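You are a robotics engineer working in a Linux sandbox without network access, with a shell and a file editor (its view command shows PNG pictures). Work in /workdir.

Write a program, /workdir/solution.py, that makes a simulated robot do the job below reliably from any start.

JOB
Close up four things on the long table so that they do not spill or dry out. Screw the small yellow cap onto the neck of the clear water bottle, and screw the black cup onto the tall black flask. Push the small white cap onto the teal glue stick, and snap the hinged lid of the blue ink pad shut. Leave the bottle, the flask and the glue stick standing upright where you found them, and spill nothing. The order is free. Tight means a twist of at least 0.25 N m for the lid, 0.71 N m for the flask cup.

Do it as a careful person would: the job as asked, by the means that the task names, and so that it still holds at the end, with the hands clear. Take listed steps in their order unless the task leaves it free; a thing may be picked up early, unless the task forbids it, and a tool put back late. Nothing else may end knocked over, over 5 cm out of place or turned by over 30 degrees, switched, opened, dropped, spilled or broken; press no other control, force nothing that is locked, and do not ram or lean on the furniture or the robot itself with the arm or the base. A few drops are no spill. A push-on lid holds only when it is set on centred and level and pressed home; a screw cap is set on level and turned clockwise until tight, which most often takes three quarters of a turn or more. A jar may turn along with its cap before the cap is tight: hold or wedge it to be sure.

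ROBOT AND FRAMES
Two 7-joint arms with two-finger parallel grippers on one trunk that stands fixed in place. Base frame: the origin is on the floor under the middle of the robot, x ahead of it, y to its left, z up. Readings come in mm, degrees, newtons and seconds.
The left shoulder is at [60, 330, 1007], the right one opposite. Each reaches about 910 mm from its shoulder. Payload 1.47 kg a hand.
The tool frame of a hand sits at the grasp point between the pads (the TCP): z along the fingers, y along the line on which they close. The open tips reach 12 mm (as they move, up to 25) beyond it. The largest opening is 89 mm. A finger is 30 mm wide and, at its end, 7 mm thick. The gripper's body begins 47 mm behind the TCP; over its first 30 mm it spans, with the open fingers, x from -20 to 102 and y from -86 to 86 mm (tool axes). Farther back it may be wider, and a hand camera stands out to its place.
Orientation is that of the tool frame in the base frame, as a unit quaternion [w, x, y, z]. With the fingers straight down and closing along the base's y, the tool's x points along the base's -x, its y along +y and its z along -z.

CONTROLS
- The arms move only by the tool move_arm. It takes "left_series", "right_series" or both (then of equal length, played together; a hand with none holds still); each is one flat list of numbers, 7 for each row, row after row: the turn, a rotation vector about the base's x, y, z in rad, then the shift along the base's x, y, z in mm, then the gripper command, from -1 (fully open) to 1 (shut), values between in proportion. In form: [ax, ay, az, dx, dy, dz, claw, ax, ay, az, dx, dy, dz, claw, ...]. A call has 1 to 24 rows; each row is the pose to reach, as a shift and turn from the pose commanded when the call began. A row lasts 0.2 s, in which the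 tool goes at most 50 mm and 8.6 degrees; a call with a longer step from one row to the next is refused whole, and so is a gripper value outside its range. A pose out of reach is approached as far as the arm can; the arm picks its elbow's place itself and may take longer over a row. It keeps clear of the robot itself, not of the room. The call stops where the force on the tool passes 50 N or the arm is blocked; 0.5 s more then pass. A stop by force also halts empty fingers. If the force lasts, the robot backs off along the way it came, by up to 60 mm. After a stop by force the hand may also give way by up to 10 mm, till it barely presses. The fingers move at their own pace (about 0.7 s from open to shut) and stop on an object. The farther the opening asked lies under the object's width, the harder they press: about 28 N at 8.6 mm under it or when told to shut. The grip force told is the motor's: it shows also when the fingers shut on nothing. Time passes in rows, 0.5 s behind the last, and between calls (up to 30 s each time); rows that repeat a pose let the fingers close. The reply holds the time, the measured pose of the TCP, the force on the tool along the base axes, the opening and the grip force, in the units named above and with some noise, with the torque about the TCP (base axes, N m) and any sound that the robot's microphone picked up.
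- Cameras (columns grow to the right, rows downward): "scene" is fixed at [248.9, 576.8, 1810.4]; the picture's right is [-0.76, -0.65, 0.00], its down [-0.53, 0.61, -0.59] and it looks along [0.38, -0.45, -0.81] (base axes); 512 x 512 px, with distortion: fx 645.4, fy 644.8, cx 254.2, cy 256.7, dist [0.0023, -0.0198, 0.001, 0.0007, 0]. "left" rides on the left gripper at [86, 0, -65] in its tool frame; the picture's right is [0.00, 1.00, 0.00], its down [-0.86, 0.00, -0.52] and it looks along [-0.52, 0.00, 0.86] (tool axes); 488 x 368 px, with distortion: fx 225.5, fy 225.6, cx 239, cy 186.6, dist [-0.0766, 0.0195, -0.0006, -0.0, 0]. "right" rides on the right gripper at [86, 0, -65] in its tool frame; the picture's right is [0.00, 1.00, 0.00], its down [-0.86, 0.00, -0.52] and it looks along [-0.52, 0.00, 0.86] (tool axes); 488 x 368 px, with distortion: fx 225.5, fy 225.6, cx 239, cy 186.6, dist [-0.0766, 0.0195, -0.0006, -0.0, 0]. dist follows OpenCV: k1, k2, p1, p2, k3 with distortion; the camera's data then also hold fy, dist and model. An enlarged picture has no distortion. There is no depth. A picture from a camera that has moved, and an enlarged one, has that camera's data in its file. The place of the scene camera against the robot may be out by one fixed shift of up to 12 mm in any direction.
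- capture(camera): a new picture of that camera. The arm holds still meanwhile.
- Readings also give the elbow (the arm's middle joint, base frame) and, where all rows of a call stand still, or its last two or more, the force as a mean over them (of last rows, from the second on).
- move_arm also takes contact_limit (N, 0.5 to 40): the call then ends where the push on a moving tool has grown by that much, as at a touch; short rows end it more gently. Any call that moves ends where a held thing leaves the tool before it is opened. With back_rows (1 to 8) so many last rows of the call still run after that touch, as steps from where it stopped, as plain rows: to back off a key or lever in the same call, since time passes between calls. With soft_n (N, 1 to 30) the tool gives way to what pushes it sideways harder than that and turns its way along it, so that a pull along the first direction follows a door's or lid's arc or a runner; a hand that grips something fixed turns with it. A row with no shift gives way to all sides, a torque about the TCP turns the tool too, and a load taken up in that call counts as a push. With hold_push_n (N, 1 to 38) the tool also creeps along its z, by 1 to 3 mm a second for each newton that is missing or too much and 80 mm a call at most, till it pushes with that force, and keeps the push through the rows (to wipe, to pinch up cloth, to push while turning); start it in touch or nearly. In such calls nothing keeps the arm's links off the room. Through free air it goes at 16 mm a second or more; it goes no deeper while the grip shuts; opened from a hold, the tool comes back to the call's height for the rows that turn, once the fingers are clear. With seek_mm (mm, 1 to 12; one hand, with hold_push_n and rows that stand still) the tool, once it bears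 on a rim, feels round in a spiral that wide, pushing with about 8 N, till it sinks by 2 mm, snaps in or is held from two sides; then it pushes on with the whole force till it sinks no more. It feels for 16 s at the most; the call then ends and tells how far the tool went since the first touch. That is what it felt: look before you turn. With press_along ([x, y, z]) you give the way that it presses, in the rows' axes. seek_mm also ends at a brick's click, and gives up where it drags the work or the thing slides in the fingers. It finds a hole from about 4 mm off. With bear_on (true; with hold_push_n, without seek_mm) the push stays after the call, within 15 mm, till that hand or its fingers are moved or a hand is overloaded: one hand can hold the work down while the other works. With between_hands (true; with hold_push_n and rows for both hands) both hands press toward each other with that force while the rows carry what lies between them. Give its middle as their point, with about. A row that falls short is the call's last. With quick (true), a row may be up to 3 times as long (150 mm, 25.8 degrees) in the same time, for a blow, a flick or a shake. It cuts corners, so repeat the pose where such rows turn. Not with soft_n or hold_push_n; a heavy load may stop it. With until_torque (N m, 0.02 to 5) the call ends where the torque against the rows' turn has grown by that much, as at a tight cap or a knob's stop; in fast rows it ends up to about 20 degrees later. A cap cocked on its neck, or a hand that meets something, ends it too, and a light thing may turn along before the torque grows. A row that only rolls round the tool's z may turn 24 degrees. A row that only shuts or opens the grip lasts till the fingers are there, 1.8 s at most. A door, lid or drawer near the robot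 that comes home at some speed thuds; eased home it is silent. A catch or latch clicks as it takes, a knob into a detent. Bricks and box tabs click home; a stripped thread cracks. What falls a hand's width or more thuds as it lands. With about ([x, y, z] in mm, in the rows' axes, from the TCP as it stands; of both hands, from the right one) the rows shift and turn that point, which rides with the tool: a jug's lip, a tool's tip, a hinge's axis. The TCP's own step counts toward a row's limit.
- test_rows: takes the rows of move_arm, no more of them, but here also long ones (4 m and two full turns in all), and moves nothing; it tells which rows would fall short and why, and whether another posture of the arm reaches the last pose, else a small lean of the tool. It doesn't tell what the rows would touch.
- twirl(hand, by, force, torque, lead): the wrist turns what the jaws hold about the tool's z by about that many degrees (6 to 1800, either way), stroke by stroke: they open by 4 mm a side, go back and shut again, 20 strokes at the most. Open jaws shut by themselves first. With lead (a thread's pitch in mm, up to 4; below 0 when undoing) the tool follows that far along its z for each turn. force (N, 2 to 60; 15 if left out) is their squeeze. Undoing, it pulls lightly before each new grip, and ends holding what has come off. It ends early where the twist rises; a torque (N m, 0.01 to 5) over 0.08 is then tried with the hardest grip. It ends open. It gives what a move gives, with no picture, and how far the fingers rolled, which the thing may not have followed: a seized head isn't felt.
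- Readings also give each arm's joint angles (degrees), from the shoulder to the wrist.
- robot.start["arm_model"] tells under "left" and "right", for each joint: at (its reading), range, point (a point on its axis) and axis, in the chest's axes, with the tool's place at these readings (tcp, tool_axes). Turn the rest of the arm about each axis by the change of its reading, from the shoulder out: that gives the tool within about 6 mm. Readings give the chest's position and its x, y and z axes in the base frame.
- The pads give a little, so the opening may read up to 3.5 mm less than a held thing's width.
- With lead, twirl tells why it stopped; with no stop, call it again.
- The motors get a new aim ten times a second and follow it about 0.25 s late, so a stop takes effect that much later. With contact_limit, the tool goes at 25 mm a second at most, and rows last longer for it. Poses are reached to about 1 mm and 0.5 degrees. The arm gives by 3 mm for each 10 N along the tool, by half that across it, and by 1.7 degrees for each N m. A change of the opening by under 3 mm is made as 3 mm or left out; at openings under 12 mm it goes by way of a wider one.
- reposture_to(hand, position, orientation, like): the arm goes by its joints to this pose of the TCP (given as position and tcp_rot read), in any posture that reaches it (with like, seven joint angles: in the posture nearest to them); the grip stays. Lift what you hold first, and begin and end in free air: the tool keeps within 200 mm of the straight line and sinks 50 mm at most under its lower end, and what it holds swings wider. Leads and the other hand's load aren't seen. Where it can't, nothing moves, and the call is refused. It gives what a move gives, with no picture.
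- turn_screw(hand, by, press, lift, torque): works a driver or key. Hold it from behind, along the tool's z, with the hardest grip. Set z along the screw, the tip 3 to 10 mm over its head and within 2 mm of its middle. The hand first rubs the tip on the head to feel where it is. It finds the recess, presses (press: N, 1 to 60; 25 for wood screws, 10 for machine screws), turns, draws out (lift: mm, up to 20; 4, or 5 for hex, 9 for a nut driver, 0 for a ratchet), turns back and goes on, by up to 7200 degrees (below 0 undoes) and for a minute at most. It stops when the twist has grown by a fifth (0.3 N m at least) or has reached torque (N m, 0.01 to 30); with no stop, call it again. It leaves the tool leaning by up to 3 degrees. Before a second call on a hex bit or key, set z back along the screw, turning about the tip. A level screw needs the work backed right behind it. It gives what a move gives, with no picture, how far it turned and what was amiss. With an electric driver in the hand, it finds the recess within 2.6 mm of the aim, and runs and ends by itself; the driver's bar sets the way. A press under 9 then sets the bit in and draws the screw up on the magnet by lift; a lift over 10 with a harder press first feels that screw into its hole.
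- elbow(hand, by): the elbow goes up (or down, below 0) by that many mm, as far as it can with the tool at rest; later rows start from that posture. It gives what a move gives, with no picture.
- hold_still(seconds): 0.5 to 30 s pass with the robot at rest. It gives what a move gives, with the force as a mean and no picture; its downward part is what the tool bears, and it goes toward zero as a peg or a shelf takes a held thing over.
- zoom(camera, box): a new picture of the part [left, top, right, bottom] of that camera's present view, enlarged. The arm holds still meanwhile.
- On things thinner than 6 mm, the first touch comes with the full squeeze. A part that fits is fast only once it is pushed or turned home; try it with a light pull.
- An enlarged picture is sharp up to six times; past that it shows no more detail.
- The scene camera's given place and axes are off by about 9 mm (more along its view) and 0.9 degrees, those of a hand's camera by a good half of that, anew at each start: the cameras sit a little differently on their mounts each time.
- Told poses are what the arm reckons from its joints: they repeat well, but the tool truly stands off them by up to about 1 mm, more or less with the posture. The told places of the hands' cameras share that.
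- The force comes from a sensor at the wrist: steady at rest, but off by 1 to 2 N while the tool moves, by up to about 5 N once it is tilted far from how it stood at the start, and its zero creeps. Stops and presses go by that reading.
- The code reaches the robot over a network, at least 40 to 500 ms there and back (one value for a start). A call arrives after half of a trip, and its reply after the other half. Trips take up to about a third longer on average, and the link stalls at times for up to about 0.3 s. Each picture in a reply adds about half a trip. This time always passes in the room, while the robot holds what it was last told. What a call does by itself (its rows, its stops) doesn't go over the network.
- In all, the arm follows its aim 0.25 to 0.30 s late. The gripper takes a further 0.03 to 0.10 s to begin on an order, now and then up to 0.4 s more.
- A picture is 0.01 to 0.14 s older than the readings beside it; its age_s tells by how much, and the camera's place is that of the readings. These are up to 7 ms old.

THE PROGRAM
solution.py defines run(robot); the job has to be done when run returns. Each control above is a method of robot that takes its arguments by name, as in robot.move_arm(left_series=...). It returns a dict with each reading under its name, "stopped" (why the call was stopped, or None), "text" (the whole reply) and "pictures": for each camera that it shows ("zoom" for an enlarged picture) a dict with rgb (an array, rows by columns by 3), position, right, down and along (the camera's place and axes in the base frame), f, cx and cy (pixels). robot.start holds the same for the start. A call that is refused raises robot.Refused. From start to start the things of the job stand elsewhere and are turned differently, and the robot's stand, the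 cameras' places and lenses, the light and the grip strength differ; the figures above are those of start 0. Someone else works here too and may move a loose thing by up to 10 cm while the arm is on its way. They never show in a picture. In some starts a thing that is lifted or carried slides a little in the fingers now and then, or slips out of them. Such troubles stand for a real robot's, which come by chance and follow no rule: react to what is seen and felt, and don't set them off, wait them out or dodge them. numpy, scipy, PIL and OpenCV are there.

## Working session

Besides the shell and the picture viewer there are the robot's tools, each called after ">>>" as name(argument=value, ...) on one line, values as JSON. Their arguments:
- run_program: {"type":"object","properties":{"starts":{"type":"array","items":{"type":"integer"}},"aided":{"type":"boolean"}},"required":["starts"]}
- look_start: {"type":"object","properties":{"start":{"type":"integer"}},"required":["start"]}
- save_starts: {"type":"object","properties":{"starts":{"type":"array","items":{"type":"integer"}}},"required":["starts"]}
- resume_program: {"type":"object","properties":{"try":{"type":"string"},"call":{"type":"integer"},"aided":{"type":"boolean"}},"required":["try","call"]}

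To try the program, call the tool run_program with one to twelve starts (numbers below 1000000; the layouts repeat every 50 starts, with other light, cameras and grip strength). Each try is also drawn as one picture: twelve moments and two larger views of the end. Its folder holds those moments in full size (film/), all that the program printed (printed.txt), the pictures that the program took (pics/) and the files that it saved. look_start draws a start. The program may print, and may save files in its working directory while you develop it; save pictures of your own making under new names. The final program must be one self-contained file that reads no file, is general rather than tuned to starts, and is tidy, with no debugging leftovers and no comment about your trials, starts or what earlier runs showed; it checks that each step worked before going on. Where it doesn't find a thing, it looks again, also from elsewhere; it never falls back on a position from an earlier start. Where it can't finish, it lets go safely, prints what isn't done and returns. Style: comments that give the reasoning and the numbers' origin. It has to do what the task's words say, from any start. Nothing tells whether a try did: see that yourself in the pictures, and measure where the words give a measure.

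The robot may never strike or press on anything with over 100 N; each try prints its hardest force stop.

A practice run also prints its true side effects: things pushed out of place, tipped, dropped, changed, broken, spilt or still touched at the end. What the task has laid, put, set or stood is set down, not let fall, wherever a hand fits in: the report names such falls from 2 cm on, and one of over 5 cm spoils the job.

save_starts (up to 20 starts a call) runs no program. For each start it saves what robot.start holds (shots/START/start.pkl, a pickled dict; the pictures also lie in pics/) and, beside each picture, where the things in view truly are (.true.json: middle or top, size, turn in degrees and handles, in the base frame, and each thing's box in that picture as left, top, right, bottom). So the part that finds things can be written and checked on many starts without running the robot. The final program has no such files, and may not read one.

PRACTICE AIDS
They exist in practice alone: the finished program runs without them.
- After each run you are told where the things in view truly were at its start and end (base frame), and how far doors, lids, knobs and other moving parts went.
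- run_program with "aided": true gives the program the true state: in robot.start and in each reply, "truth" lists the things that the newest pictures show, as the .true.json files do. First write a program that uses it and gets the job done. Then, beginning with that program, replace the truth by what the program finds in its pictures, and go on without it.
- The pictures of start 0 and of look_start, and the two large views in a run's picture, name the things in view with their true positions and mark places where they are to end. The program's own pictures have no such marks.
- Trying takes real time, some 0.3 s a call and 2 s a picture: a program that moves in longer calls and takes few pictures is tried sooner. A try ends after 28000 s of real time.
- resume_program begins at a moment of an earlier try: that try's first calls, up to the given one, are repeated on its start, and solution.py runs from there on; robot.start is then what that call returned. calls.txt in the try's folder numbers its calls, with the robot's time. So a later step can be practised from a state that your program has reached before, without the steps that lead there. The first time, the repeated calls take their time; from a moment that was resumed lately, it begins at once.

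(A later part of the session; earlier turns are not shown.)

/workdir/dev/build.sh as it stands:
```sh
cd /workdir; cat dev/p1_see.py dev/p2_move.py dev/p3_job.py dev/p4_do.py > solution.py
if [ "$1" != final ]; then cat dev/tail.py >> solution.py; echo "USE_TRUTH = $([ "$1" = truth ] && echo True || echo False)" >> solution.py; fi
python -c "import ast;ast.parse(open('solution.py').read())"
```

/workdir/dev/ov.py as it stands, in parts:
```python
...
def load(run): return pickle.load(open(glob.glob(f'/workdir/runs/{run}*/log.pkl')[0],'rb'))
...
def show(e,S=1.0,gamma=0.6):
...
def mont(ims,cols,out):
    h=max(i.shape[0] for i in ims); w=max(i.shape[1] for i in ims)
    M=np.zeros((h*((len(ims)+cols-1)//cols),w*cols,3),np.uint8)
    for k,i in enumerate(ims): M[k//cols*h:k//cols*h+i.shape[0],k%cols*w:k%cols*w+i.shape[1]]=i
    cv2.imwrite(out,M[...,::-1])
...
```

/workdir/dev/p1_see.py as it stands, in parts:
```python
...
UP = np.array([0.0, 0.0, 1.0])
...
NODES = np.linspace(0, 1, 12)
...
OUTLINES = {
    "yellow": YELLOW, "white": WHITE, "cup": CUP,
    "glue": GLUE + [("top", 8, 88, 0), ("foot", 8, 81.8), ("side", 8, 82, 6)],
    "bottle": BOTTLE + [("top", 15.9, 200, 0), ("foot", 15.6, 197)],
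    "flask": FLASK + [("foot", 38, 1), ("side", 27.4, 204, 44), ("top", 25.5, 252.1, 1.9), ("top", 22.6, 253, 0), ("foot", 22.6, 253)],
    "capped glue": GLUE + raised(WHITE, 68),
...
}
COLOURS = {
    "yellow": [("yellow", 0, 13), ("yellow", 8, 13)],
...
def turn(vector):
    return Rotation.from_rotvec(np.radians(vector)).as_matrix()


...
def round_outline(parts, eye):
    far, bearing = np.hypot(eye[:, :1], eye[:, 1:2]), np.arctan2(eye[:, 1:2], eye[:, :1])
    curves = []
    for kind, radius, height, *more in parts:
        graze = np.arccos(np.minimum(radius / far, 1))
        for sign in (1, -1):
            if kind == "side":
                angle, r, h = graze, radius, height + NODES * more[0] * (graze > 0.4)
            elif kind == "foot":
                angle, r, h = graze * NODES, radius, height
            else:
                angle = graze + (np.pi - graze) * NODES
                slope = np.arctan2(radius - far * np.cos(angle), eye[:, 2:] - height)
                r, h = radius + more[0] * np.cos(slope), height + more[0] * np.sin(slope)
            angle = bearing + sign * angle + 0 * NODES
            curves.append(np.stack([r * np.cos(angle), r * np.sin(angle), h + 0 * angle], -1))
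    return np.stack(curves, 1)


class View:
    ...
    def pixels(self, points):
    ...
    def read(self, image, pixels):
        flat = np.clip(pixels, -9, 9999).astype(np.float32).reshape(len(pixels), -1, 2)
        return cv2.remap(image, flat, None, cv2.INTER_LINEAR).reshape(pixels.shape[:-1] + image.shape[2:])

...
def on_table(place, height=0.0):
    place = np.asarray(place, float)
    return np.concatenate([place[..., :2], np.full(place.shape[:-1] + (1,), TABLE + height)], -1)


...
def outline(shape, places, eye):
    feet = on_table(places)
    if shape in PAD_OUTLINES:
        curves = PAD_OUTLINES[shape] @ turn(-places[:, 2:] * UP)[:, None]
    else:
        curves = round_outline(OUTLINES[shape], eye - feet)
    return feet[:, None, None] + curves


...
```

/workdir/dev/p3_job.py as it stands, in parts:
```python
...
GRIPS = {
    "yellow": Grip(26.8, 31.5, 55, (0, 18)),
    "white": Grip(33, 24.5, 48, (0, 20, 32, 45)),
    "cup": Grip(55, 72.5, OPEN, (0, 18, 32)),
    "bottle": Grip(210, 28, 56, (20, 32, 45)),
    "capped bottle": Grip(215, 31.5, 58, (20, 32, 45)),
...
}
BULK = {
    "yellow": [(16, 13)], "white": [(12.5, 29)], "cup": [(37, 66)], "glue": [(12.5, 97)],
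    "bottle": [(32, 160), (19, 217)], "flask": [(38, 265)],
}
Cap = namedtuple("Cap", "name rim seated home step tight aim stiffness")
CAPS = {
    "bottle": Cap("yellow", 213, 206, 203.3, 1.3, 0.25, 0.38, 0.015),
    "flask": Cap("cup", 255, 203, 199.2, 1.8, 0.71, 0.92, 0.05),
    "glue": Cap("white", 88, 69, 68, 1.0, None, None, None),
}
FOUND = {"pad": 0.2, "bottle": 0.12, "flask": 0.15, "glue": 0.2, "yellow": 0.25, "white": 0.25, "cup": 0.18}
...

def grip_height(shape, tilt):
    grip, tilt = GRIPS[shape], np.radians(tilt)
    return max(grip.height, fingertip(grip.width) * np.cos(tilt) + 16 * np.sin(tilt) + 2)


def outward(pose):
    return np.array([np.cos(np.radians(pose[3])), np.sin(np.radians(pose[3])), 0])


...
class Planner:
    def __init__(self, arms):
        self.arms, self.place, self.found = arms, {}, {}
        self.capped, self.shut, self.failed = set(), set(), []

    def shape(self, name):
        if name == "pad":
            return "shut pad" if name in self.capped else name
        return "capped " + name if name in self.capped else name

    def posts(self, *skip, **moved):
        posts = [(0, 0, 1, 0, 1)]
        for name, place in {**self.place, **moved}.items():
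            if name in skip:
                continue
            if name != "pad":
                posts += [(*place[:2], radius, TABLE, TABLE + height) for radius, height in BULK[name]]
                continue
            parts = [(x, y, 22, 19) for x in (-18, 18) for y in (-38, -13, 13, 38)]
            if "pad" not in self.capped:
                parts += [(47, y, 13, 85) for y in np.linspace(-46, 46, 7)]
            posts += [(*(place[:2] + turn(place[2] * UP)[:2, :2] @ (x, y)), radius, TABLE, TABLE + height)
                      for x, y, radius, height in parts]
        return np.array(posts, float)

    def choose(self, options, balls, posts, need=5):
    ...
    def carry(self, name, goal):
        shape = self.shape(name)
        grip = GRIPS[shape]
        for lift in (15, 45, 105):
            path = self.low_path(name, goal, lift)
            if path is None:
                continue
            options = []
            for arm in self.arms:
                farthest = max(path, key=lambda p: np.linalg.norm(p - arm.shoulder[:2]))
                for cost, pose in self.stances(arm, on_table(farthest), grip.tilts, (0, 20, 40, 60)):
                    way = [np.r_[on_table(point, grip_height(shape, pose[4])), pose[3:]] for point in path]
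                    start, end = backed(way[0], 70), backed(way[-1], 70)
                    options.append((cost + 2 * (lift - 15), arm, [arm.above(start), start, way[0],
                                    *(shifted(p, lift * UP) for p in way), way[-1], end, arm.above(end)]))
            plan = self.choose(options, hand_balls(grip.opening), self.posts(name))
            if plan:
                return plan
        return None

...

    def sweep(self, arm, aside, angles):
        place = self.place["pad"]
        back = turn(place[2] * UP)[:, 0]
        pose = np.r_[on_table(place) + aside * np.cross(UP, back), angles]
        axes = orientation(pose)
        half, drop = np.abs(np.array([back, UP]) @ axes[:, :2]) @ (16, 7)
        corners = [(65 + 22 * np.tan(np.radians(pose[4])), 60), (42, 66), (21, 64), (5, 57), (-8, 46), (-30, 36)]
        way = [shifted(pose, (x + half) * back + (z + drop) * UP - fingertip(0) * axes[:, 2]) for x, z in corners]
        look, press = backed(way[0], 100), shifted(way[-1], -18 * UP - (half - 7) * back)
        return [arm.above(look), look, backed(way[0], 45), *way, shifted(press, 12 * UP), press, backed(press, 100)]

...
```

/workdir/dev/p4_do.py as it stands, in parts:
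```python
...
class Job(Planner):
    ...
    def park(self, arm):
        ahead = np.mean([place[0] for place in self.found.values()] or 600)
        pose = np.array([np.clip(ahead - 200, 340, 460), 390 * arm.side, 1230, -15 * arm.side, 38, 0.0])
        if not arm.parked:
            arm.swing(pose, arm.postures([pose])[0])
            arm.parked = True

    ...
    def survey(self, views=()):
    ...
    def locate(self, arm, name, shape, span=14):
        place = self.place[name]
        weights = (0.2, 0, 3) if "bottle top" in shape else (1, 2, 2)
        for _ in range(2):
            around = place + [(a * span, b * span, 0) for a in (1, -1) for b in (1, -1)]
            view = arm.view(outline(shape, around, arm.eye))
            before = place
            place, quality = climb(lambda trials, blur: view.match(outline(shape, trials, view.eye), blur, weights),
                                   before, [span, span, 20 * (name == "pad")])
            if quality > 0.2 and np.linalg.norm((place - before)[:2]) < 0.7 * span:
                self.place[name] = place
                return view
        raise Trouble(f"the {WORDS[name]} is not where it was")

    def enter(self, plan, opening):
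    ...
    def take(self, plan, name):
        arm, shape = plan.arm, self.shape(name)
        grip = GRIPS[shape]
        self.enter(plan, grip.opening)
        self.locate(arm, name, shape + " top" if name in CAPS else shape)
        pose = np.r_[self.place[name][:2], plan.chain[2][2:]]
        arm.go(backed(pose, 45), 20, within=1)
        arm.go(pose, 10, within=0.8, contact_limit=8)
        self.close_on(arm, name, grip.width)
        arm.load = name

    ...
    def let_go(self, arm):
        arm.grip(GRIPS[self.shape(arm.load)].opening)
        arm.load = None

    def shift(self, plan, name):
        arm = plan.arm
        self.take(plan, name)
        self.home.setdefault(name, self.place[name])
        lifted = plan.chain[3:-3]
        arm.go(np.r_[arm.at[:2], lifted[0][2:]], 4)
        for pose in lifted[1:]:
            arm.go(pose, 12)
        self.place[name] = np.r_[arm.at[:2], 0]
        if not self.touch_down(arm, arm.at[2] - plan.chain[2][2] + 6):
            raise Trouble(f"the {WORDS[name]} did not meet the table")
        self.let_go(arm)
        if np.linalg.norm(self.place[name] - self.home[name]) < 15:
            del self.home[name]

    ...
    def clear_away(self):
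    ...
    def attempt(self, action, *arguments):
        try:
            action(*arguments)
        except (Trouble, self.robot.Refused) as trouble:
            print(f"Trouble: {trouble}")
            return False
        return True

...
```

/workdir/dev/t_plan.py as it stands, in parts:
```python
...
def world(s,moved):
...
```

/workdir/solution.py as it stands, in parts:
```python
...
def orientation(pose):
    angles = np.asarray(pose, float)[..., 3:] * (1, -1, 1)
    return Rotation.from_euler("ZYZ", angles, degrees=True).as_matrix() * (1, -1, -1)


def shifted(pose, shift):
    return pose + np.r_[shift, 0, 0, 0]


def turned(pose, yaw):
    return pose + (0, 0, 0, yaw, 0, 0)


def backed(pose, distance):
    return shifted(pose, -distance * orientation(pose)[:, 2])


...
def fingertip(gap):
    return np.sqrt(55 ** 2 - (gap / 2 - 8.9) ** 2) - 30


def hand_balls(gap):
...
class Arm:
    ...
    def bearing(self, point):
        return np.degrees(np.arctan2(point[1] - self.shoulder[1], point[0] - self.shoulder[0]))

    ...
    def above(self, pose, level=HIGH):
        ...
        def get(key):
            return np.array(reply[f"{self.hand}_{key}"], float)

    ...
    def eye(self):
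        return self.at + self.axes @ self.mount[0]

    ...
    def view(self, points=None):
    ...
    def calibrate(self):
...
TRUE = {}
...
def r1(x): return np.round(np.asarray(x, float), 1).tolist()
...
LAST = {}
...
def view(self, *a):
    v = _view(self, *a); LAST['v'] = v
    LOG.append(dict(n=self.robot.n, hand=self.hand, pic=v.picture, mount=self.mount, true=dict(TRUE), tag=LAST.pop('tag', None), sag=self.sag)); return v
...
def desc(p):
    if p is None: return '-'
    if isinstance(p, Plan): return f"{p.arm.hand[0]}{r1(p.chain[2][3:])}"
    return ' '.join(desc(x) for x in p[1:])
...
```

```bash
cd /workdir; grep -B8 -A14 "#111" runs/023_start51/printed.txt | cut -c1-200; sed -n '105,114p' runs/023_start51/calls.txt | cut -c1-260; grep -h in_hand runs/023_*/printed.txt | cut -c1-100; ls runs/023_start50 runs/023_start50/film
```

```text
  #78 grip bottle gap 27.2 f23.7 F[-0.1, 0.3, 0.6]
  #82 touch True at[479.9, 140.2, 930.4] F[0.8, 0.5, -1.6]
#89 t176 survey pad 0.68[522, -64] bottle 0.36[482, 140] flask 0.39[684, -214] glue 0.60[644, 130] yellow 0.42[500, 418] cup 0.39[516, -348]
STEP bottle close_screw cost 120 r[63.2, 75.0, 180.0] l[11.3, 0.0, 0.0] l[-84.3, 0.0, 0.0] l[-24.3, 0.0, 0.0] n0
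  #94 r locate bottle side q0.34 moved[-1.8, -1.5, 0.0] err[nan, nan] sag[0.6, 0.2, -0.5]
  #97 grip bottle gap 63.2 f24.4 F[-1.7, 1.5, 0.4]
  #102 l locate yellow q0.83 moved[-1.7, 0.2, 0.0] err[nan, nan] sag[0.4, -1.5, -0.9]
  #106 grip yellow gap 31.1 f23.8 F[0.2, 0.2, 0.6]
  #111 move_arm stopped=stopped in row 7 (left hand): the held thing left the tool; the commanded pose is now the measured one heard=thud
Trouble: stopped in row 7 (left hand): the held thing left the tool; the commanded pose is now the measured one
#129 t256 survey pad 0.68[522, -64] bottle 0.34[480, 140] flask 0.38[684, -214] glue 0.60[644, 132] yellow 0.43[542, 488] cup 0.40[516, -348] pad 0.72[522, -64] bottle 0.38[482, 140] flask 0.44[684, -
STEP bottle close_screw cost 120 r[63.3, 75.0, 180.0] l[18.2, 0.0, 0.0] l[-84.3, 0.0, 0.0] l[-24.3, 0.0, 0.0] n0
  #135 r locate bottle side q0.39 moved[3.0, 9.6, 0.0] err[nan, nan] sag[0.5, 0.4, -0.3]
  #138 grip bottle gap 63.2 f23.7 F[-1.5, 0.1, 3.2]
  #143 l locate yellow q0.84 moved[-0.2, 0.2, 0.0] err[nan, nan] sag[0.6, -1.1, -0.8]
  #146 grip yellow gap 31.1 f23.7 F[0.1, 0.7, 0.4]
  #153 l locate bottle top q0.72 moved[1.9, 0.7, 0.0] err[nan, nan] sag[0.5, -1.7, -1.2]
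  #154 in_hand yellow q0.72 foot[0.2, -0.0, 27.3] d[0.0, -0.0, 1.8, 0.4] None
  #157 touch True at[478.7, 142.1, 956.6] F[-0.3, 0.3, 0.9]
  #165 grip yellow gap 31.7 f24.4 F[0.1, 0.1, 0.6]
  #166 stroke 120->120 push5 z952.9 T0.02 F[0.4, -0.3, 4.6] j7 43
  #167 stroke 120->120 push5 z951.5 T0.03 F[-0.4, -1.0, 6.6] j7 -76
  #168 stroke 85->10 push5 z951.4 T-0.21 F[0.2, 0.5, 1.1] j7 -87
105 209.5 s move_arm
106 211.4 s move_arm
107 213.4 s move_arm
108 215.2 s move_arm
109 215.5 s test_rows
110 218.3 s move_arm
111 220.5 s move_arm
112 222.3 s move_arm
113 224.4 s move_arm
114 225.8 s move_arm
  #55 in_hand white q0.48 foot[-17.5, 0.0, 28.1] d[0.1, 0.5, 0.0, 0.1] None
  #264 in_hand cup q0.37 foot[0.2, 0.0, 55.2] d[0.0, 0.4, 6.4, -1.3] None
  #53 in_hand white q0.45 foot[-0.1, 0.0, 33.3] d[0.2, -0.0, 0.0, 0.3] None
  #154 in_hand yellow q0.72 foot[0.2, -0.0, 27.3] d[0.0, -0.0, 1.8, 0.4] None
  #229 in_hand cup q0.49 foot[-17.2, -0.0, 52.0] d[0.1, 0.1, 0.1, -0.2] None
  #79 in_hand yellow q0.74 foot[0.0, 0.0, 27.2] d[-0.4, 0.2, -1.0, -1.6] None
  #153 in_hand cup q0.51 foot[-0.0, -0.0, 55.5] d[-0.2, -0.3, 0.5, 0.1] None
  #215 in_hand white q0.53 foot[-23.2, -0.0, 23.3] d[0.4, 0.0, -0.3, -0.1] None
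  #53 in_hand white q0.55 foot[-17.3, 0.0, 28.4] d[0.2, 0.2, 0.2, 0.1] None
  #117 in_hand yellow q0.71 foot[-0.0, 0.0, 26.7] d[0.2, 0.2, 0.0, -0.6] None
  #212 in_hand cup q0.51 foot[0.3, 0.0, 54.9] d[0.1, 0.1, 0.4, 0.3] None
  #56 in_hand white q0.51 foot[-11.5, -0.0, 31.0] d[-0.1, 0.1, 0.1, 0.2] None
  #99 in_hand yellow q0.71 foot[0.1, -0.0, 27.4] d[-0.1, 0.1, -0.0, -0.9] None
  #173 in_hand cup q0.54 foot[-0.0, -0.0, 55.5] d[0.6, 0.0, -0.4, 0.9] None
  #53 in_hand white q0.49 foot[-17.6, -0.0, 27.6] d[0.3, 0.1, 0.4, -0.1] None
  #115 in_hand yellow q0.69 foot[-0.4, -0.0, 26.8] d[0.1, 0.3, 0.0, -1.0] None
  #208 in_hand cup q0.47 foot[-0.3, 0.0, 55.0] d[0.1, 0.4, -0.6, 0.5] None
  #24 in_hand white q0.47 foot[-0.0, 0.0, 33.2] d[0.0, -0.0, 0.8, 0.2] None
  #76 in_hand white q0.48 foot[-0.0, 0.0, 33.2] d[0.0, -0.0, 0.8, 0.2] None
  #167 in_hand yellow q0.72 foot[-0.1, 0.0, 27.5] d[-0.4, -0.1, 0.7, -0.6] None
  #264 in_hand cup q0.42 foot[-0.0, -0.0, 55.3] d[-1.7, 0.2, 2.2, 0.5] None
  #55 in_hand white q0.46 foot[-11.0, 0.0, 31.2] d[-2.0, 0.3, 3.8, 0.2] None
  #121 in_hand yellow q0.68 foot[0.4, 0.0, 27.4] d[-1.6, 0.2, 3.8, -0.1] None
  #219 in_hand cup q0.55 foot[-0.0, 0.0, 55.5] d[-0.1, -0.1, -0.0, 0.0] None
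runs/023_start50:
calls.txt
film
film.png
log.pkl
pics
printed.txt
solution.py

runs/023_start50/film:
00_0s.png
01_34s.png
02_69s.png
03_95s.png
04_132s.png
05_170s.png
06_239s.png
07_299s.png
08_435s.png
09_544s.png
10_709s.png
11_762s.png
```

```bash
cd /workdir; sed -n '3,22p' runs/023_start57/printed.txt | cut -c1-200; python - <<'E'
import re,glob,numpy as np
for f in sorted(glob.glob('runs/023_*/printed.txt')):
    last={}
    for l in open(f):
        if 'survey' in l:
            for n,q,x,y in re.findall(r'(\w+) ([\d.]+)\[(-?\d+), (-?\d+)\]',l):
                p=np.array([int(x),int(y)])
                if n in last and np.linalg.norm(p-last[n])>9 and n not in('bottle','flask'): print(f[5:16],l[:10],n,q,last[n],p)
                last[n]=p
E
cat > /tmp/c.py <<'E'
import sys; sys.path.insert(0,'/workdir/dev')
from ov import *
ims=[]
L=load('023_start50')
for e in L:
    if e['n'] in (105,141,252): ims.append(show(e))
for e in L:
    if 166<=e['n']<=186 and e['tag'] is None and e['hand']=='left':
        v=View(e['pic'],e['mount']); p=v.pixels(np.array([[924,157,726.]]))[0].astype(int); im=show(e)
        ims.append(cv2.resize(im[max(p[1]-23,0):p[1]+23,p[0]-30:p[0]+31],(488,368),interpolation=cv2.INTER_CUBIC))
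for e in load('023_start51'):
    if e['n']==143: ims.append(show(e))
mont(ims[:6],3,'/tmp/h.png')
E
python /tmp/c.py
```

```text
#8 t18 survey pad 0.68[672, -10] bottle 0.34[774, 104] flask 0.43[722, -166] glue 0.67[588, 280] yellow 0.73[650, 472] cup 0.45[630, -368] white 0.60[630, 210]
STEP glue close_glue cost 9 l[-11.9, 0.0, 0.0] l[-5.4, 0.0, 0.0] n0
  #13 l locate white q0.72 moved[1.0, -0.4, 0.0] err[nan, nan] sag[1.2, -1.5, -1.2]
  #16 grip white gap 24.3 f25.9 F[0.1, 0.0, 0.6]
  #23 l locate glue q0.73 moved[0.5, -0.2, 0.0] err[nan, nan] sag[0.8, -1.5, -1.3]
  #24 in_hand white q0.47 foot[-0.0, 0.0, 33.2] d[0.0, -0.0, 0.8, 0.2] None
  #27 touch True at[588.7, 279.7, 834.9] F[-0.1, 0.2, 1.0]
  #40 touch True at[589.3, 278.8, 834.7] F[-0.1, -0.3, 0.2]
  #52 touch True at[589.6, 278.3, 835.0] F[0.2, 0.3, 0.7]
   feel [[-0.4, 0.47, 6.23], [0.02, 0.06, -0.01]]
  #63 touch True at[588.1, 278.5, 835.2] F[0.0, 0.0, 0.7]
  #75 l locate glue q0.71 moved[0.3, -0.3, 0.0] err[nan, nan] sag[1.0, -1.4, -1.3]
  #76 in_hand white q0.48 foot[-0.0, 0.0, 33.2] d[0.0, -0.0, 0.8, 0.2] None
  #80 touch True at[589.3, 279.7, 822.5] F[0.2, 0.1, 1.1]
  #83 move_arm stopped=None heard=snap
  #84 press 821.2025048880612 at[589.2, 280.1, 821.3] F[1.1, -0.5, 2.8]
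  #87 l locate capped glue q0.73 moved[-0.6, 0.2, 0.0] err[nan, nan] sag[0.5, -1.3, -1.4]
#93 t145 survey pad 0.62[674, -10] bottle 0.36[774, 102] flask 0.44[722, -164] glue 0.53[588, 280] yellow 0.41[650, 470] cup 0.38[632, -370]
STEP pad close_pad cost 15 l[1.0, 18.0, 0.0] n12
  #98 l locate pad q0.46 moved[-0.7, -0.3, 0.3] err[nan, nan] sag[0.9, -1.2, -1.6]
023_start50 #128 t233  yellow 0.42 [650 472] [630 466]
023_start50 #168 t308  yellow 0.51 [632 468] [924 158]
023_start51 #129 t256  yellow 0.43 [500 418] [542 488]
```

View /tmp/h.png

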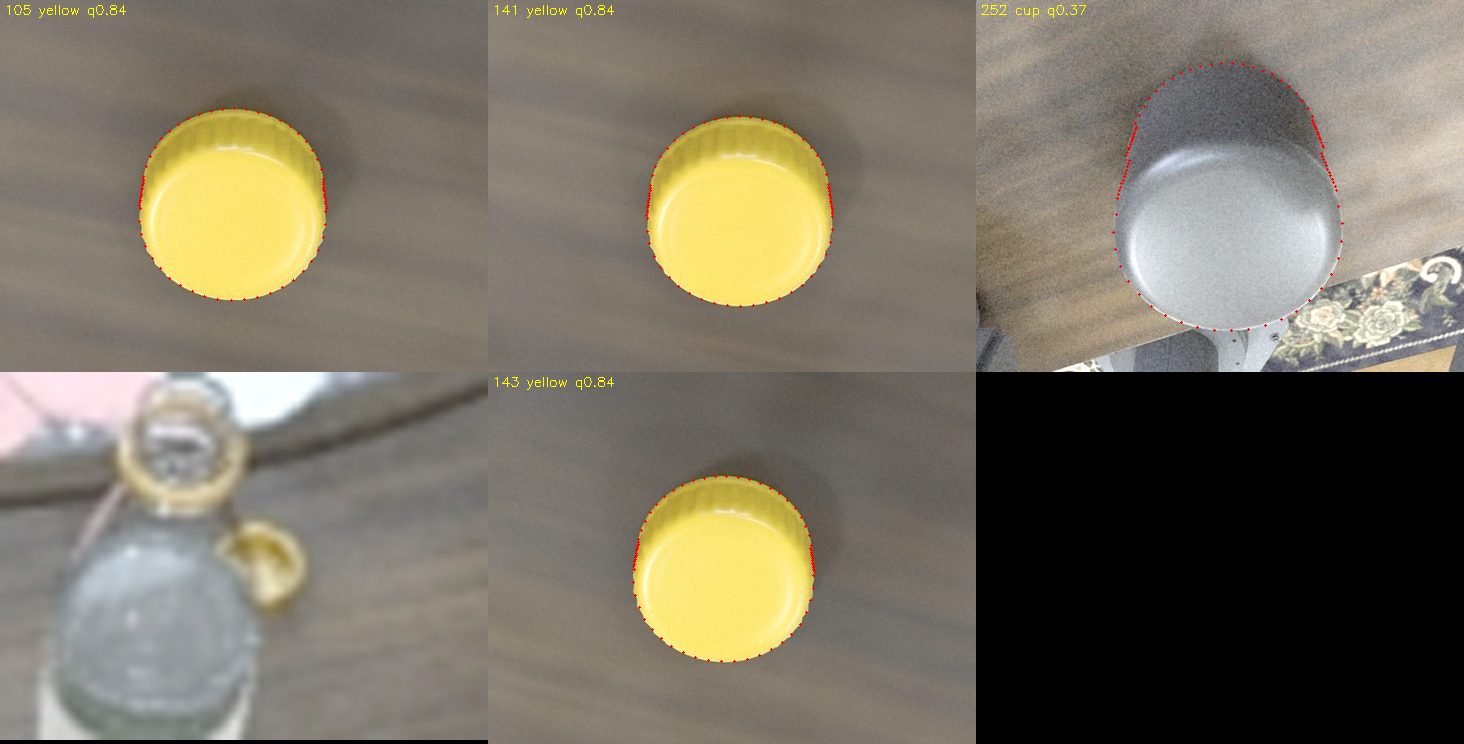

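```bash
cd /workdir; cp solution.py dev/sol_023.py; cat > dev/x_slip.py <<'E'
import numpy as np
OPENING = 0
def run(robot):
    claw = 1 - 2 * OPENING / 88.7
    def mv(d, n):
        rows = [[0, 0, 0, *(np.array(d) * k / n), claw] for k in list(range(1, n + 1)) + [n, n]]
        r = robot.move_arm(left_series=[float(v) for row in rows for v in row])
        print(round(r['time'], 1), r['left_position'], r['left_finger_gap'], r['left_finger_force'], r['stopped'], r.get('heard'))
        return r['stopped']
    mv([0, 0, 0], 1)
    for d, n in (([0, 0, 12], 4), ([0, 0, 58], 3), ([0, 0, 178], 8), ([-45, -280, 0], 12)):
        if mv(d, n): break
    for k in range(4):
        r = robot.capture(camera='left' if k % 2 else 'scene')
        print(round(r['time'], 1), [(t['centre'], t.get('tilt')) for t in r.get('truth', []) if t['name'] == 'lid'])
    print(' ' * 3000)
E
cp dev/x_slip.py solution.py
```

```text
(no output)
```

>>> resume_program(try="023_start50", call=144, aided=true)

```text
start 50: the program crashed; ended at 274 s after 6 calls; force stops 0; side effects: water/cap on the floor; water was pushed out of place; water is still touched; picture: runs/024_start50/film.png
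truly, at the start (base frame, mm): water bottle middle [825.0, 236.0, 826.0], turned -110.0 degrees; vacuum flask middle [757.0, -381.0, 846.0], turned 134.0 degrees; glue stick middle [772.0, -104.0, 764.0], turned 121.0 degrees; ink pad lid middle [717.0, -10.0, 764.0], turned to 100.0 degrees (shut 0.0, open 174.0)
truly, at the end (base frame, mm): water bottle middle [639.0, 161.0, 827.0], turned -109.0 degrees; vacuum flask middle [757.0, -381.0, 846.0], turned 134.0 degrees; glue stick middle [773.0, -104.0, 764.0], turned 121.0 degrees; ink pad lid middle [669.0, -10.0, 734.0], turned to -0.0 degrees (shut 0.0, open 174.0); ink pad middle [670.0, -10.0, 725.0], turned -90.0 degrees; glue stick cap middle [773.0, -104.0, 803.0], turned -116.0 degrees; lid middle [524.0, 53.0, 541.0], turned -129.0 degrees; card disc middle [1018.0, 132.0, 723.0], turned -92.0 degrees; card disc middle [1032.0, 187.0, 722.0], turned 109.0 degrees; card disc middle [1030.0, 238.0, 721.0], turned 78.0 degrees; card disc middle [1043.0, 107.0, 721.0], turned 92.0 degrees; card disc middle [1038.0, 267.0, 723.0], turned 19.0 degrees
truly, parts that move: ink pad lid turns from 0 (shut) to 174 (open) degrees: 100 at the start, -0 to 100 on the way, -0 at the end; purple lid three-dot clip turns from 90 (shut) to 0 (open) degrees: 12 at the start, 12 to 12 on the way, 12 at the end; kitchen scale tare button slides from 0 (shut) to 2 (open) mm: -0 at the start, -0 to -0 on the way, -0 at the end
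265.1 [629.2, 463.4, 748.6] 31.1 27.4 None None
266.9 [629.4, 463.3, 760.2] 31.1 27.4 None None
268.6 [629.3, 464.0, 818.1] 31.1 27.8 None None
271.2 [629.8, 463.9, 996.7] 31.1 28.4 None None
273.8 [591.2, 228.7, 997.1] 1.6 3.8 stopped in row 11 (left hand): the held thing left the tool; the commanded pose is now the measured one thud
Traceback (most recent call last):
  File "solution.py", line 15, in run
    print(round(r['time'], 1), [(t['centre'], t.get('tilt')) for t in r.get('truth', []) if t['name'] == 'lid'])
                ~^^^^^^^^
KeyError: 'time'
```

```bash
cd /workdir; sed -i "s/^OPENING = 0/OPENING = 28.5/; s/print(round(r\['time'\], 1), \[(t/print([(t/" dev/x_slip.py; sed -i "s/r = robot.capture(camera='left' if k % 2 else 'scene')/r = robot.capture(camera='left' if k % 2 else 'scene'); robot.hold_still(seconds=0.5)/" dev/x_slip.py; cp dev/x_slip.py solution.py
```

```text
(no output)
```

>>> resume_program(try="023_start50", call=144, aided=true)

```text
start 50: the program ran to its end; ended at 280 s after 13 calls; force stops 0; side effects: water was pushed out of place; water is still touched; water/cap is still touched; picture: runs/025_start50/film.png
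truly, at the start (base frame, mm): water bottle middle [825.0, 236.0, 826.0], turned -110.0 degrees; vacuum flask middle [757.0, -381.0, 846.0], turned 134.0 degrees; glue stick middle [772.0, -104.0, 764.0], turned 121.0 degrees; ink pad lid middle [717.0, -10.0, 764.0], turned to 100.0 degrees (shut 0.0, open 174.0)
truly, at the end (base frame, mm): water bottle middle [639.0, 161.0, 827.0], turned -109.0 degrees; vacuum flask middle [757.0, -381.0, 846.0], turned 134.0 degrees; glue stick middle [773.0, -104.0, 764.0], turned 121.0 degrees; ink pad lid middle [669.0, -10.0, 734.0], turned to -0.0 degrees (shut 0.0, open 174.0); lid middle [585.0, 184.0, 974.0], turned -87.0 degrees; ink pad middle [670.0, -10.0, 725.0], turned -90.0 degrees; card disc middle [1018.0, 132.0, 723.0], turned -92.0 degrees; card disc middle [1032.0, 187.0, 722.0], turned 109.0 degrees; card disc middle [1030.0, 238.0, 721.0], turned 78.0 degrees; card disc middle [1043.0, 107.0, 721.0], turned 92.0 degrees; card disc middle [1038.0, 267.0, 723.0], turned 19.0 degrees
truly, parts that move: ink pad lid turns from 0 (shut) to 174 (open) degrees: 100 at the start, -0 to 100 on the way, -0 at the end
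```

```bash
cd /workdir; cat runs/025_start50/printed.txt | cut -c1-200 | head -14
```

```text
265.1 [629.6, 463.8, 748.1] 31.1 16.4 None None
266.9 [629.4, 463.6, 760.5] 31.1 17.0 None None
268.6 [629.4, 463.4, 818.5] 31.1 16.2 None None
271.2 [629.8, 463.8, 996.6] 31.1 16.6 None None
274.7 [584.9, 183.4, 996.4] 31.1 16.8 None None
[([585.0, 184.0, 974.0], 0)]
[([585.0, 184.0, 974.0], 0)]
[([585.0, 184.0, 974.0], 0)]
[([585.0, 184.0, 974.0], 0)]
                                                                                                                                                                                                        
```

```bash
cd /workdir; mkdir -p dev/bak1; cp dev/p?_*.py dev/bak1/; python - <<'E'
import re
def edit(p,pairs):
    s=open(p).read()
    for a,b in pairs:
        assert s.count(a)==1,(p,a,s.count(a)); s=s.replace(a,b)
    open(p,'w').write(s)
edit('dev/p1_see.py',[
('''            elif kind == "foot":
                angle, r, h = graze * NODES, radius, height
            else:
                angle = graze + (np.pi - graze) * NODES
                slope = np.arctan2(radius - far * np.cos(angle), eye[:, 2:] - height)
                r, h = radius + more[0] * np.cos(slope), height + more[0] * np.sin(slope)
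''','''            else:
                angle = graze + (np.pi * ((kind == "top") == (eye[:, 2:] > height)) - graze) * NODES
                slope = np.arctan2(np.abs(radius - far * np.cos(angle)), np.abs(eye[:, 2:] - height))
                r, h = radius + sum(more) * np.cos(slope), height + sum(more) * np.sin(slope)
'''),
('''COLOURS = {''','''BULK = {
    "yellow": [(16, 13)], "white": [(12.5, 29)], "cup": [(37, 66)], "glue": [(12.5, 97)],
    "bottle": [(32, 160), (19, 217)], "flask": [(38, 265)],
}
TIPPED = {"lying": 90, "upturned": 180}
for _name in ("yellow", "white", "cup"):
    _radius, _height = BULK[_name][0]
    BULK["lying " + _name] = [(np.hypot(_radius, _height / 2), 2 * _radius)]
    BULK["upturned " + _name] = BULK[_name]
COLOURS = {'''),
('''    else:
        curves = round_outline(OUTLINES[shape], eye - feet)
''','''    elif shape.split()[0] in TIPPED:
        lie, name = shape.split()
        frames = turn(places[:, 2:] * UP) @ turn([0, TIPPED[lie], 0])
        feet = feet + BULK[shape][0][1] / 2 * UP - BULK[name][0][1] / 2 * frames[:, :, 2]
        curves = round_outline(OUTLINES[name], np.einsum("ni,nij->nj", eye - feet, frames))
        curves = curves @ np.swapaxes(frames, 1, 2)[:, None]
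    else:
        curves = round_outline(OUTLINES[shape], eye - feet)
'''),
])
edit('dev/p3_job.py',[
('''BULK = {
    "yellow": [(16, 13)], "white": [(12.5, 29)], "cup": [(37, 66)], "glue": [(12.5, 97)],
    "bottle": [(32, 160), (19, 217)], "flask": [(38, 265)],
}
''','''FLIP = (58, -32)
'''),
('''def grip_height(shape, tilt):
    grip, tilt = GRIPS[shape], np.radians(tilt)
    return max(grip.height, fingertip(grip.width) * np.cos(tilt) + 16 * np.sin(tilt) + 2)
''','''def grip_of(shape):
    return GRIPS.get(shape) or GRIPS[shape.split()[1]]._replace(height=BULK[shape][0][1] / 2 + 8)


def grip_height(shape, tilt):
    grip, tilt = grip_of(shape), np.radians(abs(tilt))
    return max(grip.height, fingertip(grip.width) * np.cos(tilt) + 16 * np.sin(tilt) + 2)


def cap_grip(shape, place, yaw, tilt):
    pose, sine = np.r_[on_table(place, grip_height(shape, tilt)), yaw, tilt, 0], np.sin(np.radians(tilt))
    return shifted(pose, -14 * sine * abs(sine) * outward(pose))


def handling(arm, first, carried, last):
    start, end = backed(first, 70), backed(last, 70)
    return [arm.above(start), start, first, *carried, last, end, arm.above(end)]
'''),
('''        self.capped, self.shut, self.failed = set(), set(), []
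''','''        self.capped, self.shut, self.failed, self.lie = set(), set(), [], {}
'''),
('''        return "capped " + name if name in self.capped else name
''','''        return "capped " + name if name in self.capped else self.lie.get(name, name)
'''),
('''for radius, height in BULK[name]]''','''for radius, height in BULK[self.lie.get(name, name)]]'''),
('''                    start, end = backed(way[0], 70), backed(way[-1], 70)
                    options.append((cost + 2 * (lift - 15), arm, [arm.above(start), start, way[0],
                                    *(shifted(p, lift * UP) for p in way), way[-1], end, arm.above(end)]))
''','''                    chain = handling(arm, way[0], [shifted(p, lift * UP) for p in way], way[-1])
                    options.append((cost + 2 * (lift - 15), arm, chain))
'''),
('''    def sweep(self''','''    def cap_grips(self, name, place, tilts, aligned):
        for arm, tilt in itertools.product(self.arms, tilts):
            swerves = (place[2] + np.array([0, 180]) - arm.bearing(place) + 180) % 360 - 180
            for swerve in swerves[np.abs(swerves) < 125] if aligned else np.arange(-100, 101, 20):
                pose = cap_grip(self.shape(name), place, arm.bearing(place) + swerve, tilt)
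                yield 0.2 * abs(swerve) + 0.3 * abs(tilt), arm, pose

    def quarter_turn(self, name, place, aligned):
        options, lying = [], "lying" in self.shape(name)
        for cost, arm, first in self.cap_grips(name, place, FLIP, aligned):
            rising = first[4] < 0
            if aligned and rising != (np.cos(np.radians(first[3] - place[2])) > 0):
                continue
            middle = on_table(place, BULK[self.shape(name)][0][1] / 2) - first[:3]
            high = np.r_[on_table(first, np.linalg.norm(middle) + BULK["lying " + name][0][0] + 8), first[3:]]
            over = np.r_[high[:4], sum(FLIP) - first[4], 0]
            middle = orientation(over) @ (middle @ orientation(first))
            rest = BULK[name if lying else "lying " + name][0][1] / 2
            last = np.r_[on_table(over, max(rest - middle[2], 25)), over[3:]]
            options.append((cost + 30 * rising, arm, handling(arm, first, [high, over], last)))
        return self.choose(options, hand_balls(GRIPS[name].opening), self.posts(name), need=10)

    def move_cap(self, name, goal):
        shape, place = self.shape(name), self.place[name]
        options, lying = [], "lying" in shape
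        for cost, arm, first in self.cap_grips(name, place, (0, 20, 40, FLIP[0]), lying):
            ahead = arm.bearing(goal)
            yaw = ahead + (goal[2] - ahead + 90) % 180 - 90 if lying else first[3] + ahead - arm.bearing(place)
            last = cap_grip(shape, goal, yaw, first[4])
            for lift in (15, 45, 115):
                chain = handling(arm, first, [shifted(pose, lift * UP) for pose in (first, last)], last)
                options.append((cost + lift, arm, chain))
        balls = np.r_[hand_balls(GRIPS[name].opening), [[0, 0, 14, BULK["lying " + name][0][0]]]]
        return self.choose(options, balls, self.posts(name))

    def sweep(self'''),
])
edit('dev/p4_do.py',[
('''        grip = GRIPS[shape]
        self.enter(plan, grip.opening)
        self.locate(arm, name, shape + " top" if name in CAPS else shape)
        pose = np.r_[self.place[name][:2], plan.chain[2][2:]]
''','''        grip, before = grip_of(shape), self.place[name]
        self.enter(plan, grip.opening)
        self.locate(arm, name, shape + " top" if name in CAPS else shape)
        moved = self.place[name] - before
        pose = turned(shifted(plan.chain[2], moved * (1, 1, 0)), moved[2])
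'''),
('''[span, span, 20 * (name == "pad")]''','''[span, span, 20 * (name == "pad" or "lying" in shape)]'''),
('''arm.grip(GRIPS[self.shape(arm.load)].opening)''','''arm.grip(grip_of(self.shape(arm.load)).opening)'''),
('''        self.home.setdefault(name, self.place[name])
        lifted''','''        if name in CAPS:
            self.home.setdefault(name, self.place[name])
        lifted'''),
('''arm.at[2] - plan.chain[2][2] + 6''','''arm.at[2] - plan.chain[-3][2] + 8'''),
('''        if np.linalg.norm(self.place[name] - self.home[name]) < 15:''','''        if name in self.home and np.linalg.norm(self.place[name] - self.home[name]) < 15:'''),
])
E
cat > dev/x_flip.py <<'E'

# sandbox: turn each cap through its attitudes and photograph it
def work(self):
    views = [view for arm in self.arms for view in arm.calibrate()]
    for arm in self.arms: self.park(arm)
    self.survey(views)
    for name in ("yellow", "white", "cup"):
        for k in range(4):
            place = self.place[name]
            # k=0: upright -> lying; k=1: lying -> upturned (azimuth told reversed); 2: upturned -> lying; 3: lying -> upright
            told = place + (0, 0, 180 * (k == 1))
            plan = self.quarter_turn(name, told, k % 2 == 1)
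            print(name, k, desc(plan), plan and plan.cost)
            if not plan: break
            ok = self.attempt(self.shift, plan, name)
            arm = plan.arm; yaw, tilt = plan.chain[-3][3:5]
            self.clear_away()
            if not ok: break
            self.lie[name] = ["lying " + name, "upturned " + name, "lying " + name, name][k]
            az = yaw + 180 * ((tilt > 0) == (k == 0))
            for a in self.arms:
                LAST['tag'] = ('lie', name, self.lie[name], az)
                a.view(on_table(self.place[name], 20) + 70 * np.r_[np.eye(3), -np.eye(3)])
            t = TRUE[name]; print('   truth', t['centre'], t['tilt'], 'believed', r1(self.place[name]))
            self.place[name] = np.r_[t['centre'][:2], az * (k % 2 == 0)]
            for a in self.arms:
                LAST['tag'] = ('wide', name, self.lie[name], az); a.view()
Job.work = work
E
bash dev/build.sh log; cat dev/x_flip.py >> solution.py
cat > /tmp/q.py <<'E'
import sys; sys.argv=['','[]']; exec(open('dev/t_plan.py').read())
for s in range(0,50,3):
    P,_=world(s,False); o=[]
    for n in ('yellow','white','cup'):
        P.lie={n:'upturned '+n}; p=P.quarter_turn(n,P.place[n],False); o.append(p and f"{p.arm.hand[0]}{p.chain[2][3:5].round()} {p.cost:.0f}")
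    print(s,P.place['pad'],o)
E
python /tmp/q.py
```

```text
0 [670. -10.   0.] ['l[-67.  58.] 33', 'l[48. 58.] 29', None]
3 [ 670. -110.    0.] [None, 'l[59. 58.] 33', None]
6 [620. -10.   0.] ['l[-25.  58.] 25', 'l[-53.  58.] 25', 'r[-4. 58.] 17']
9 [ 620. -110.    0.] [None, 'l[17. 58.] 29', 'r[-4. 58.] 17']
12 [620. -10.   0.] ['l[-25.  58.] 25', 'l[ 7. 58.] 21', 'r[-4. 58.] 17']
15 [620. -60.   0.] [None, 'l[ 2. 58.] 28', 'r[-49.  58.] 25']
18 [670. -10.   0.] ['l[73. 58.] 43', None, None]
21 [ 570. -110.    0.] ['l[ 5. 58.] 17', None, None]
24 [ 370. -110.    0.] ['l[-52.  58.] 29', 'r[-2. 58.] 29', 'r[-85.  58.] 29']
27 [620. -10.   0.] ['l[-45.  58.] 75', 'l[-53.  58.] 62', 'r[70. 58.] 84']
30 [ 620. -110.    0.] ['l[ 4. 58.] 25', 'l[17. 58.] 78', 'r[-55.  58.] 25']
33 [620. -60.   0.] ['l[-11.  58.] 28', 'l[22. 58.] 25', 'r[23. 58.] 21']
36 [670. -10.   0.] ['l[-67.  58.] 33', 'l[48. 58.] 29', 'r[-57.  58.] 29']
39 [670. -60.   0.] ['l[-51.  58.] 68', 'l[-77.  58.] 31', 'r[18. 58.] 21']
42 [570. -60.   0.] ['l[30. 58.] 68', 'l[-20.  58.] 17', 'r[-17.  58.] 21']
45 [670. -60.   0.] ['l[-51.  58.] 59', None, None]
48 [670. -60.   0.] [None, 'l[-77.  58.] 32', None]
```

>>> run_program(starts=[6,33], aided=true)

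```text
start 6: the program ran to its end; ended at 426 s after 232 calls; force stops 0; side effects: water/cap on the floor; flask/cap on the floor; flask/cap was dropped, not set down; water/cap was dropped, not set down; picture: runs/026_start6/film.png
truly, at the start (base frame, mm): water bottle middle [800.0, 140.0, 826.0], turned -108.0 degrees; vacuum flask middle [777.0, -180.0, 846.0], turned 86.0 degrees; glue stick middle [702.0, 163.0, 764.0], turned 102.0 degrees; ink pad lid middle [667.0, -10.0, 764.0], turned to 100.0 degrees (shut 0.0, open 174.0)
truly, at the end (base frame, mm): water bottle middle [800.0, 140.0, 826.0], turned -108.0 degrees; vacuum flask middle [777.0, -180.0, 846.0], turned 86.0 degrees; glue stick middle [702.0, 163.0, 764.0], turned 102.0 degrees; ink pad lid middle [667.0, -10.0, 764.0], turned to 100.0 degrees (shut 0.0, open 174.0)
truly, parts that move: ink pad lid turns from 0 (shut) to 174 (open) degrees: 100 at the start, 100 to 100 on the way, 100 at the end; kitchen scale tare button slides from 0 (shut) to 2 (open) mm: -0 at the start, -0 to -0 on the way, -0 at the end; dial turns from 0 (shut) to 355 (open) degrees: 0 at the start, 0 to 0 on the way, 0 at the end

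start 33: the program ran to its end; ended at 344 s after 185 calls; force stops 0; side effects: glue stick/cap tipped; water/cap on the floor; glue stick/cap on the floor; water/cap was dropped, not set down; glue stick/cap was dropped, not set down; picture: runs/026_start33/film.png
truly, at the start (base frame, mm): water bottle middle [536.0, 568.0, 826.0], turned -27.0 degrees; vacuum flask middle [761.0, -360.0, 846.0], turned 93.0 degrees; glue stick middle [760.0, 333.0, 764.0], turned -110.0 degrees; ink pad lid middle [667.0, -60.0, 764.0], turned to 100.0 degrees (shut 0.0, open 174.0)
truly, at the end (base frame, mm): water bottle middle [536.0, 568.0, 826.0], turned -27.0 degrees; vacuum flask middle [761.0, -360.0, 846.0], turned 93.0 degrees; glue stick middle [760.0, 333.0, 764.0], turned -110.0 degrees; ink pad lid middle [667.0, -60.0, 764.0], turned to 100.0 degrees (shut 0.0, open 174.0)
truly, parts that move: ink pad lid turns from 0 (shut) to 174 (open) degrees: 100 at the start, 100 to 100 on the way, 100 at the end; kitchen scale tare button slides from 0 (shut) to 2 (open) mm: -0 at the start, -0 to -0 on the way, -0 at the end; dial turns from 0 (shut) to 355 (open) degrees: 0 at the start, 0 to 0 on the way, 0 at the end
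```

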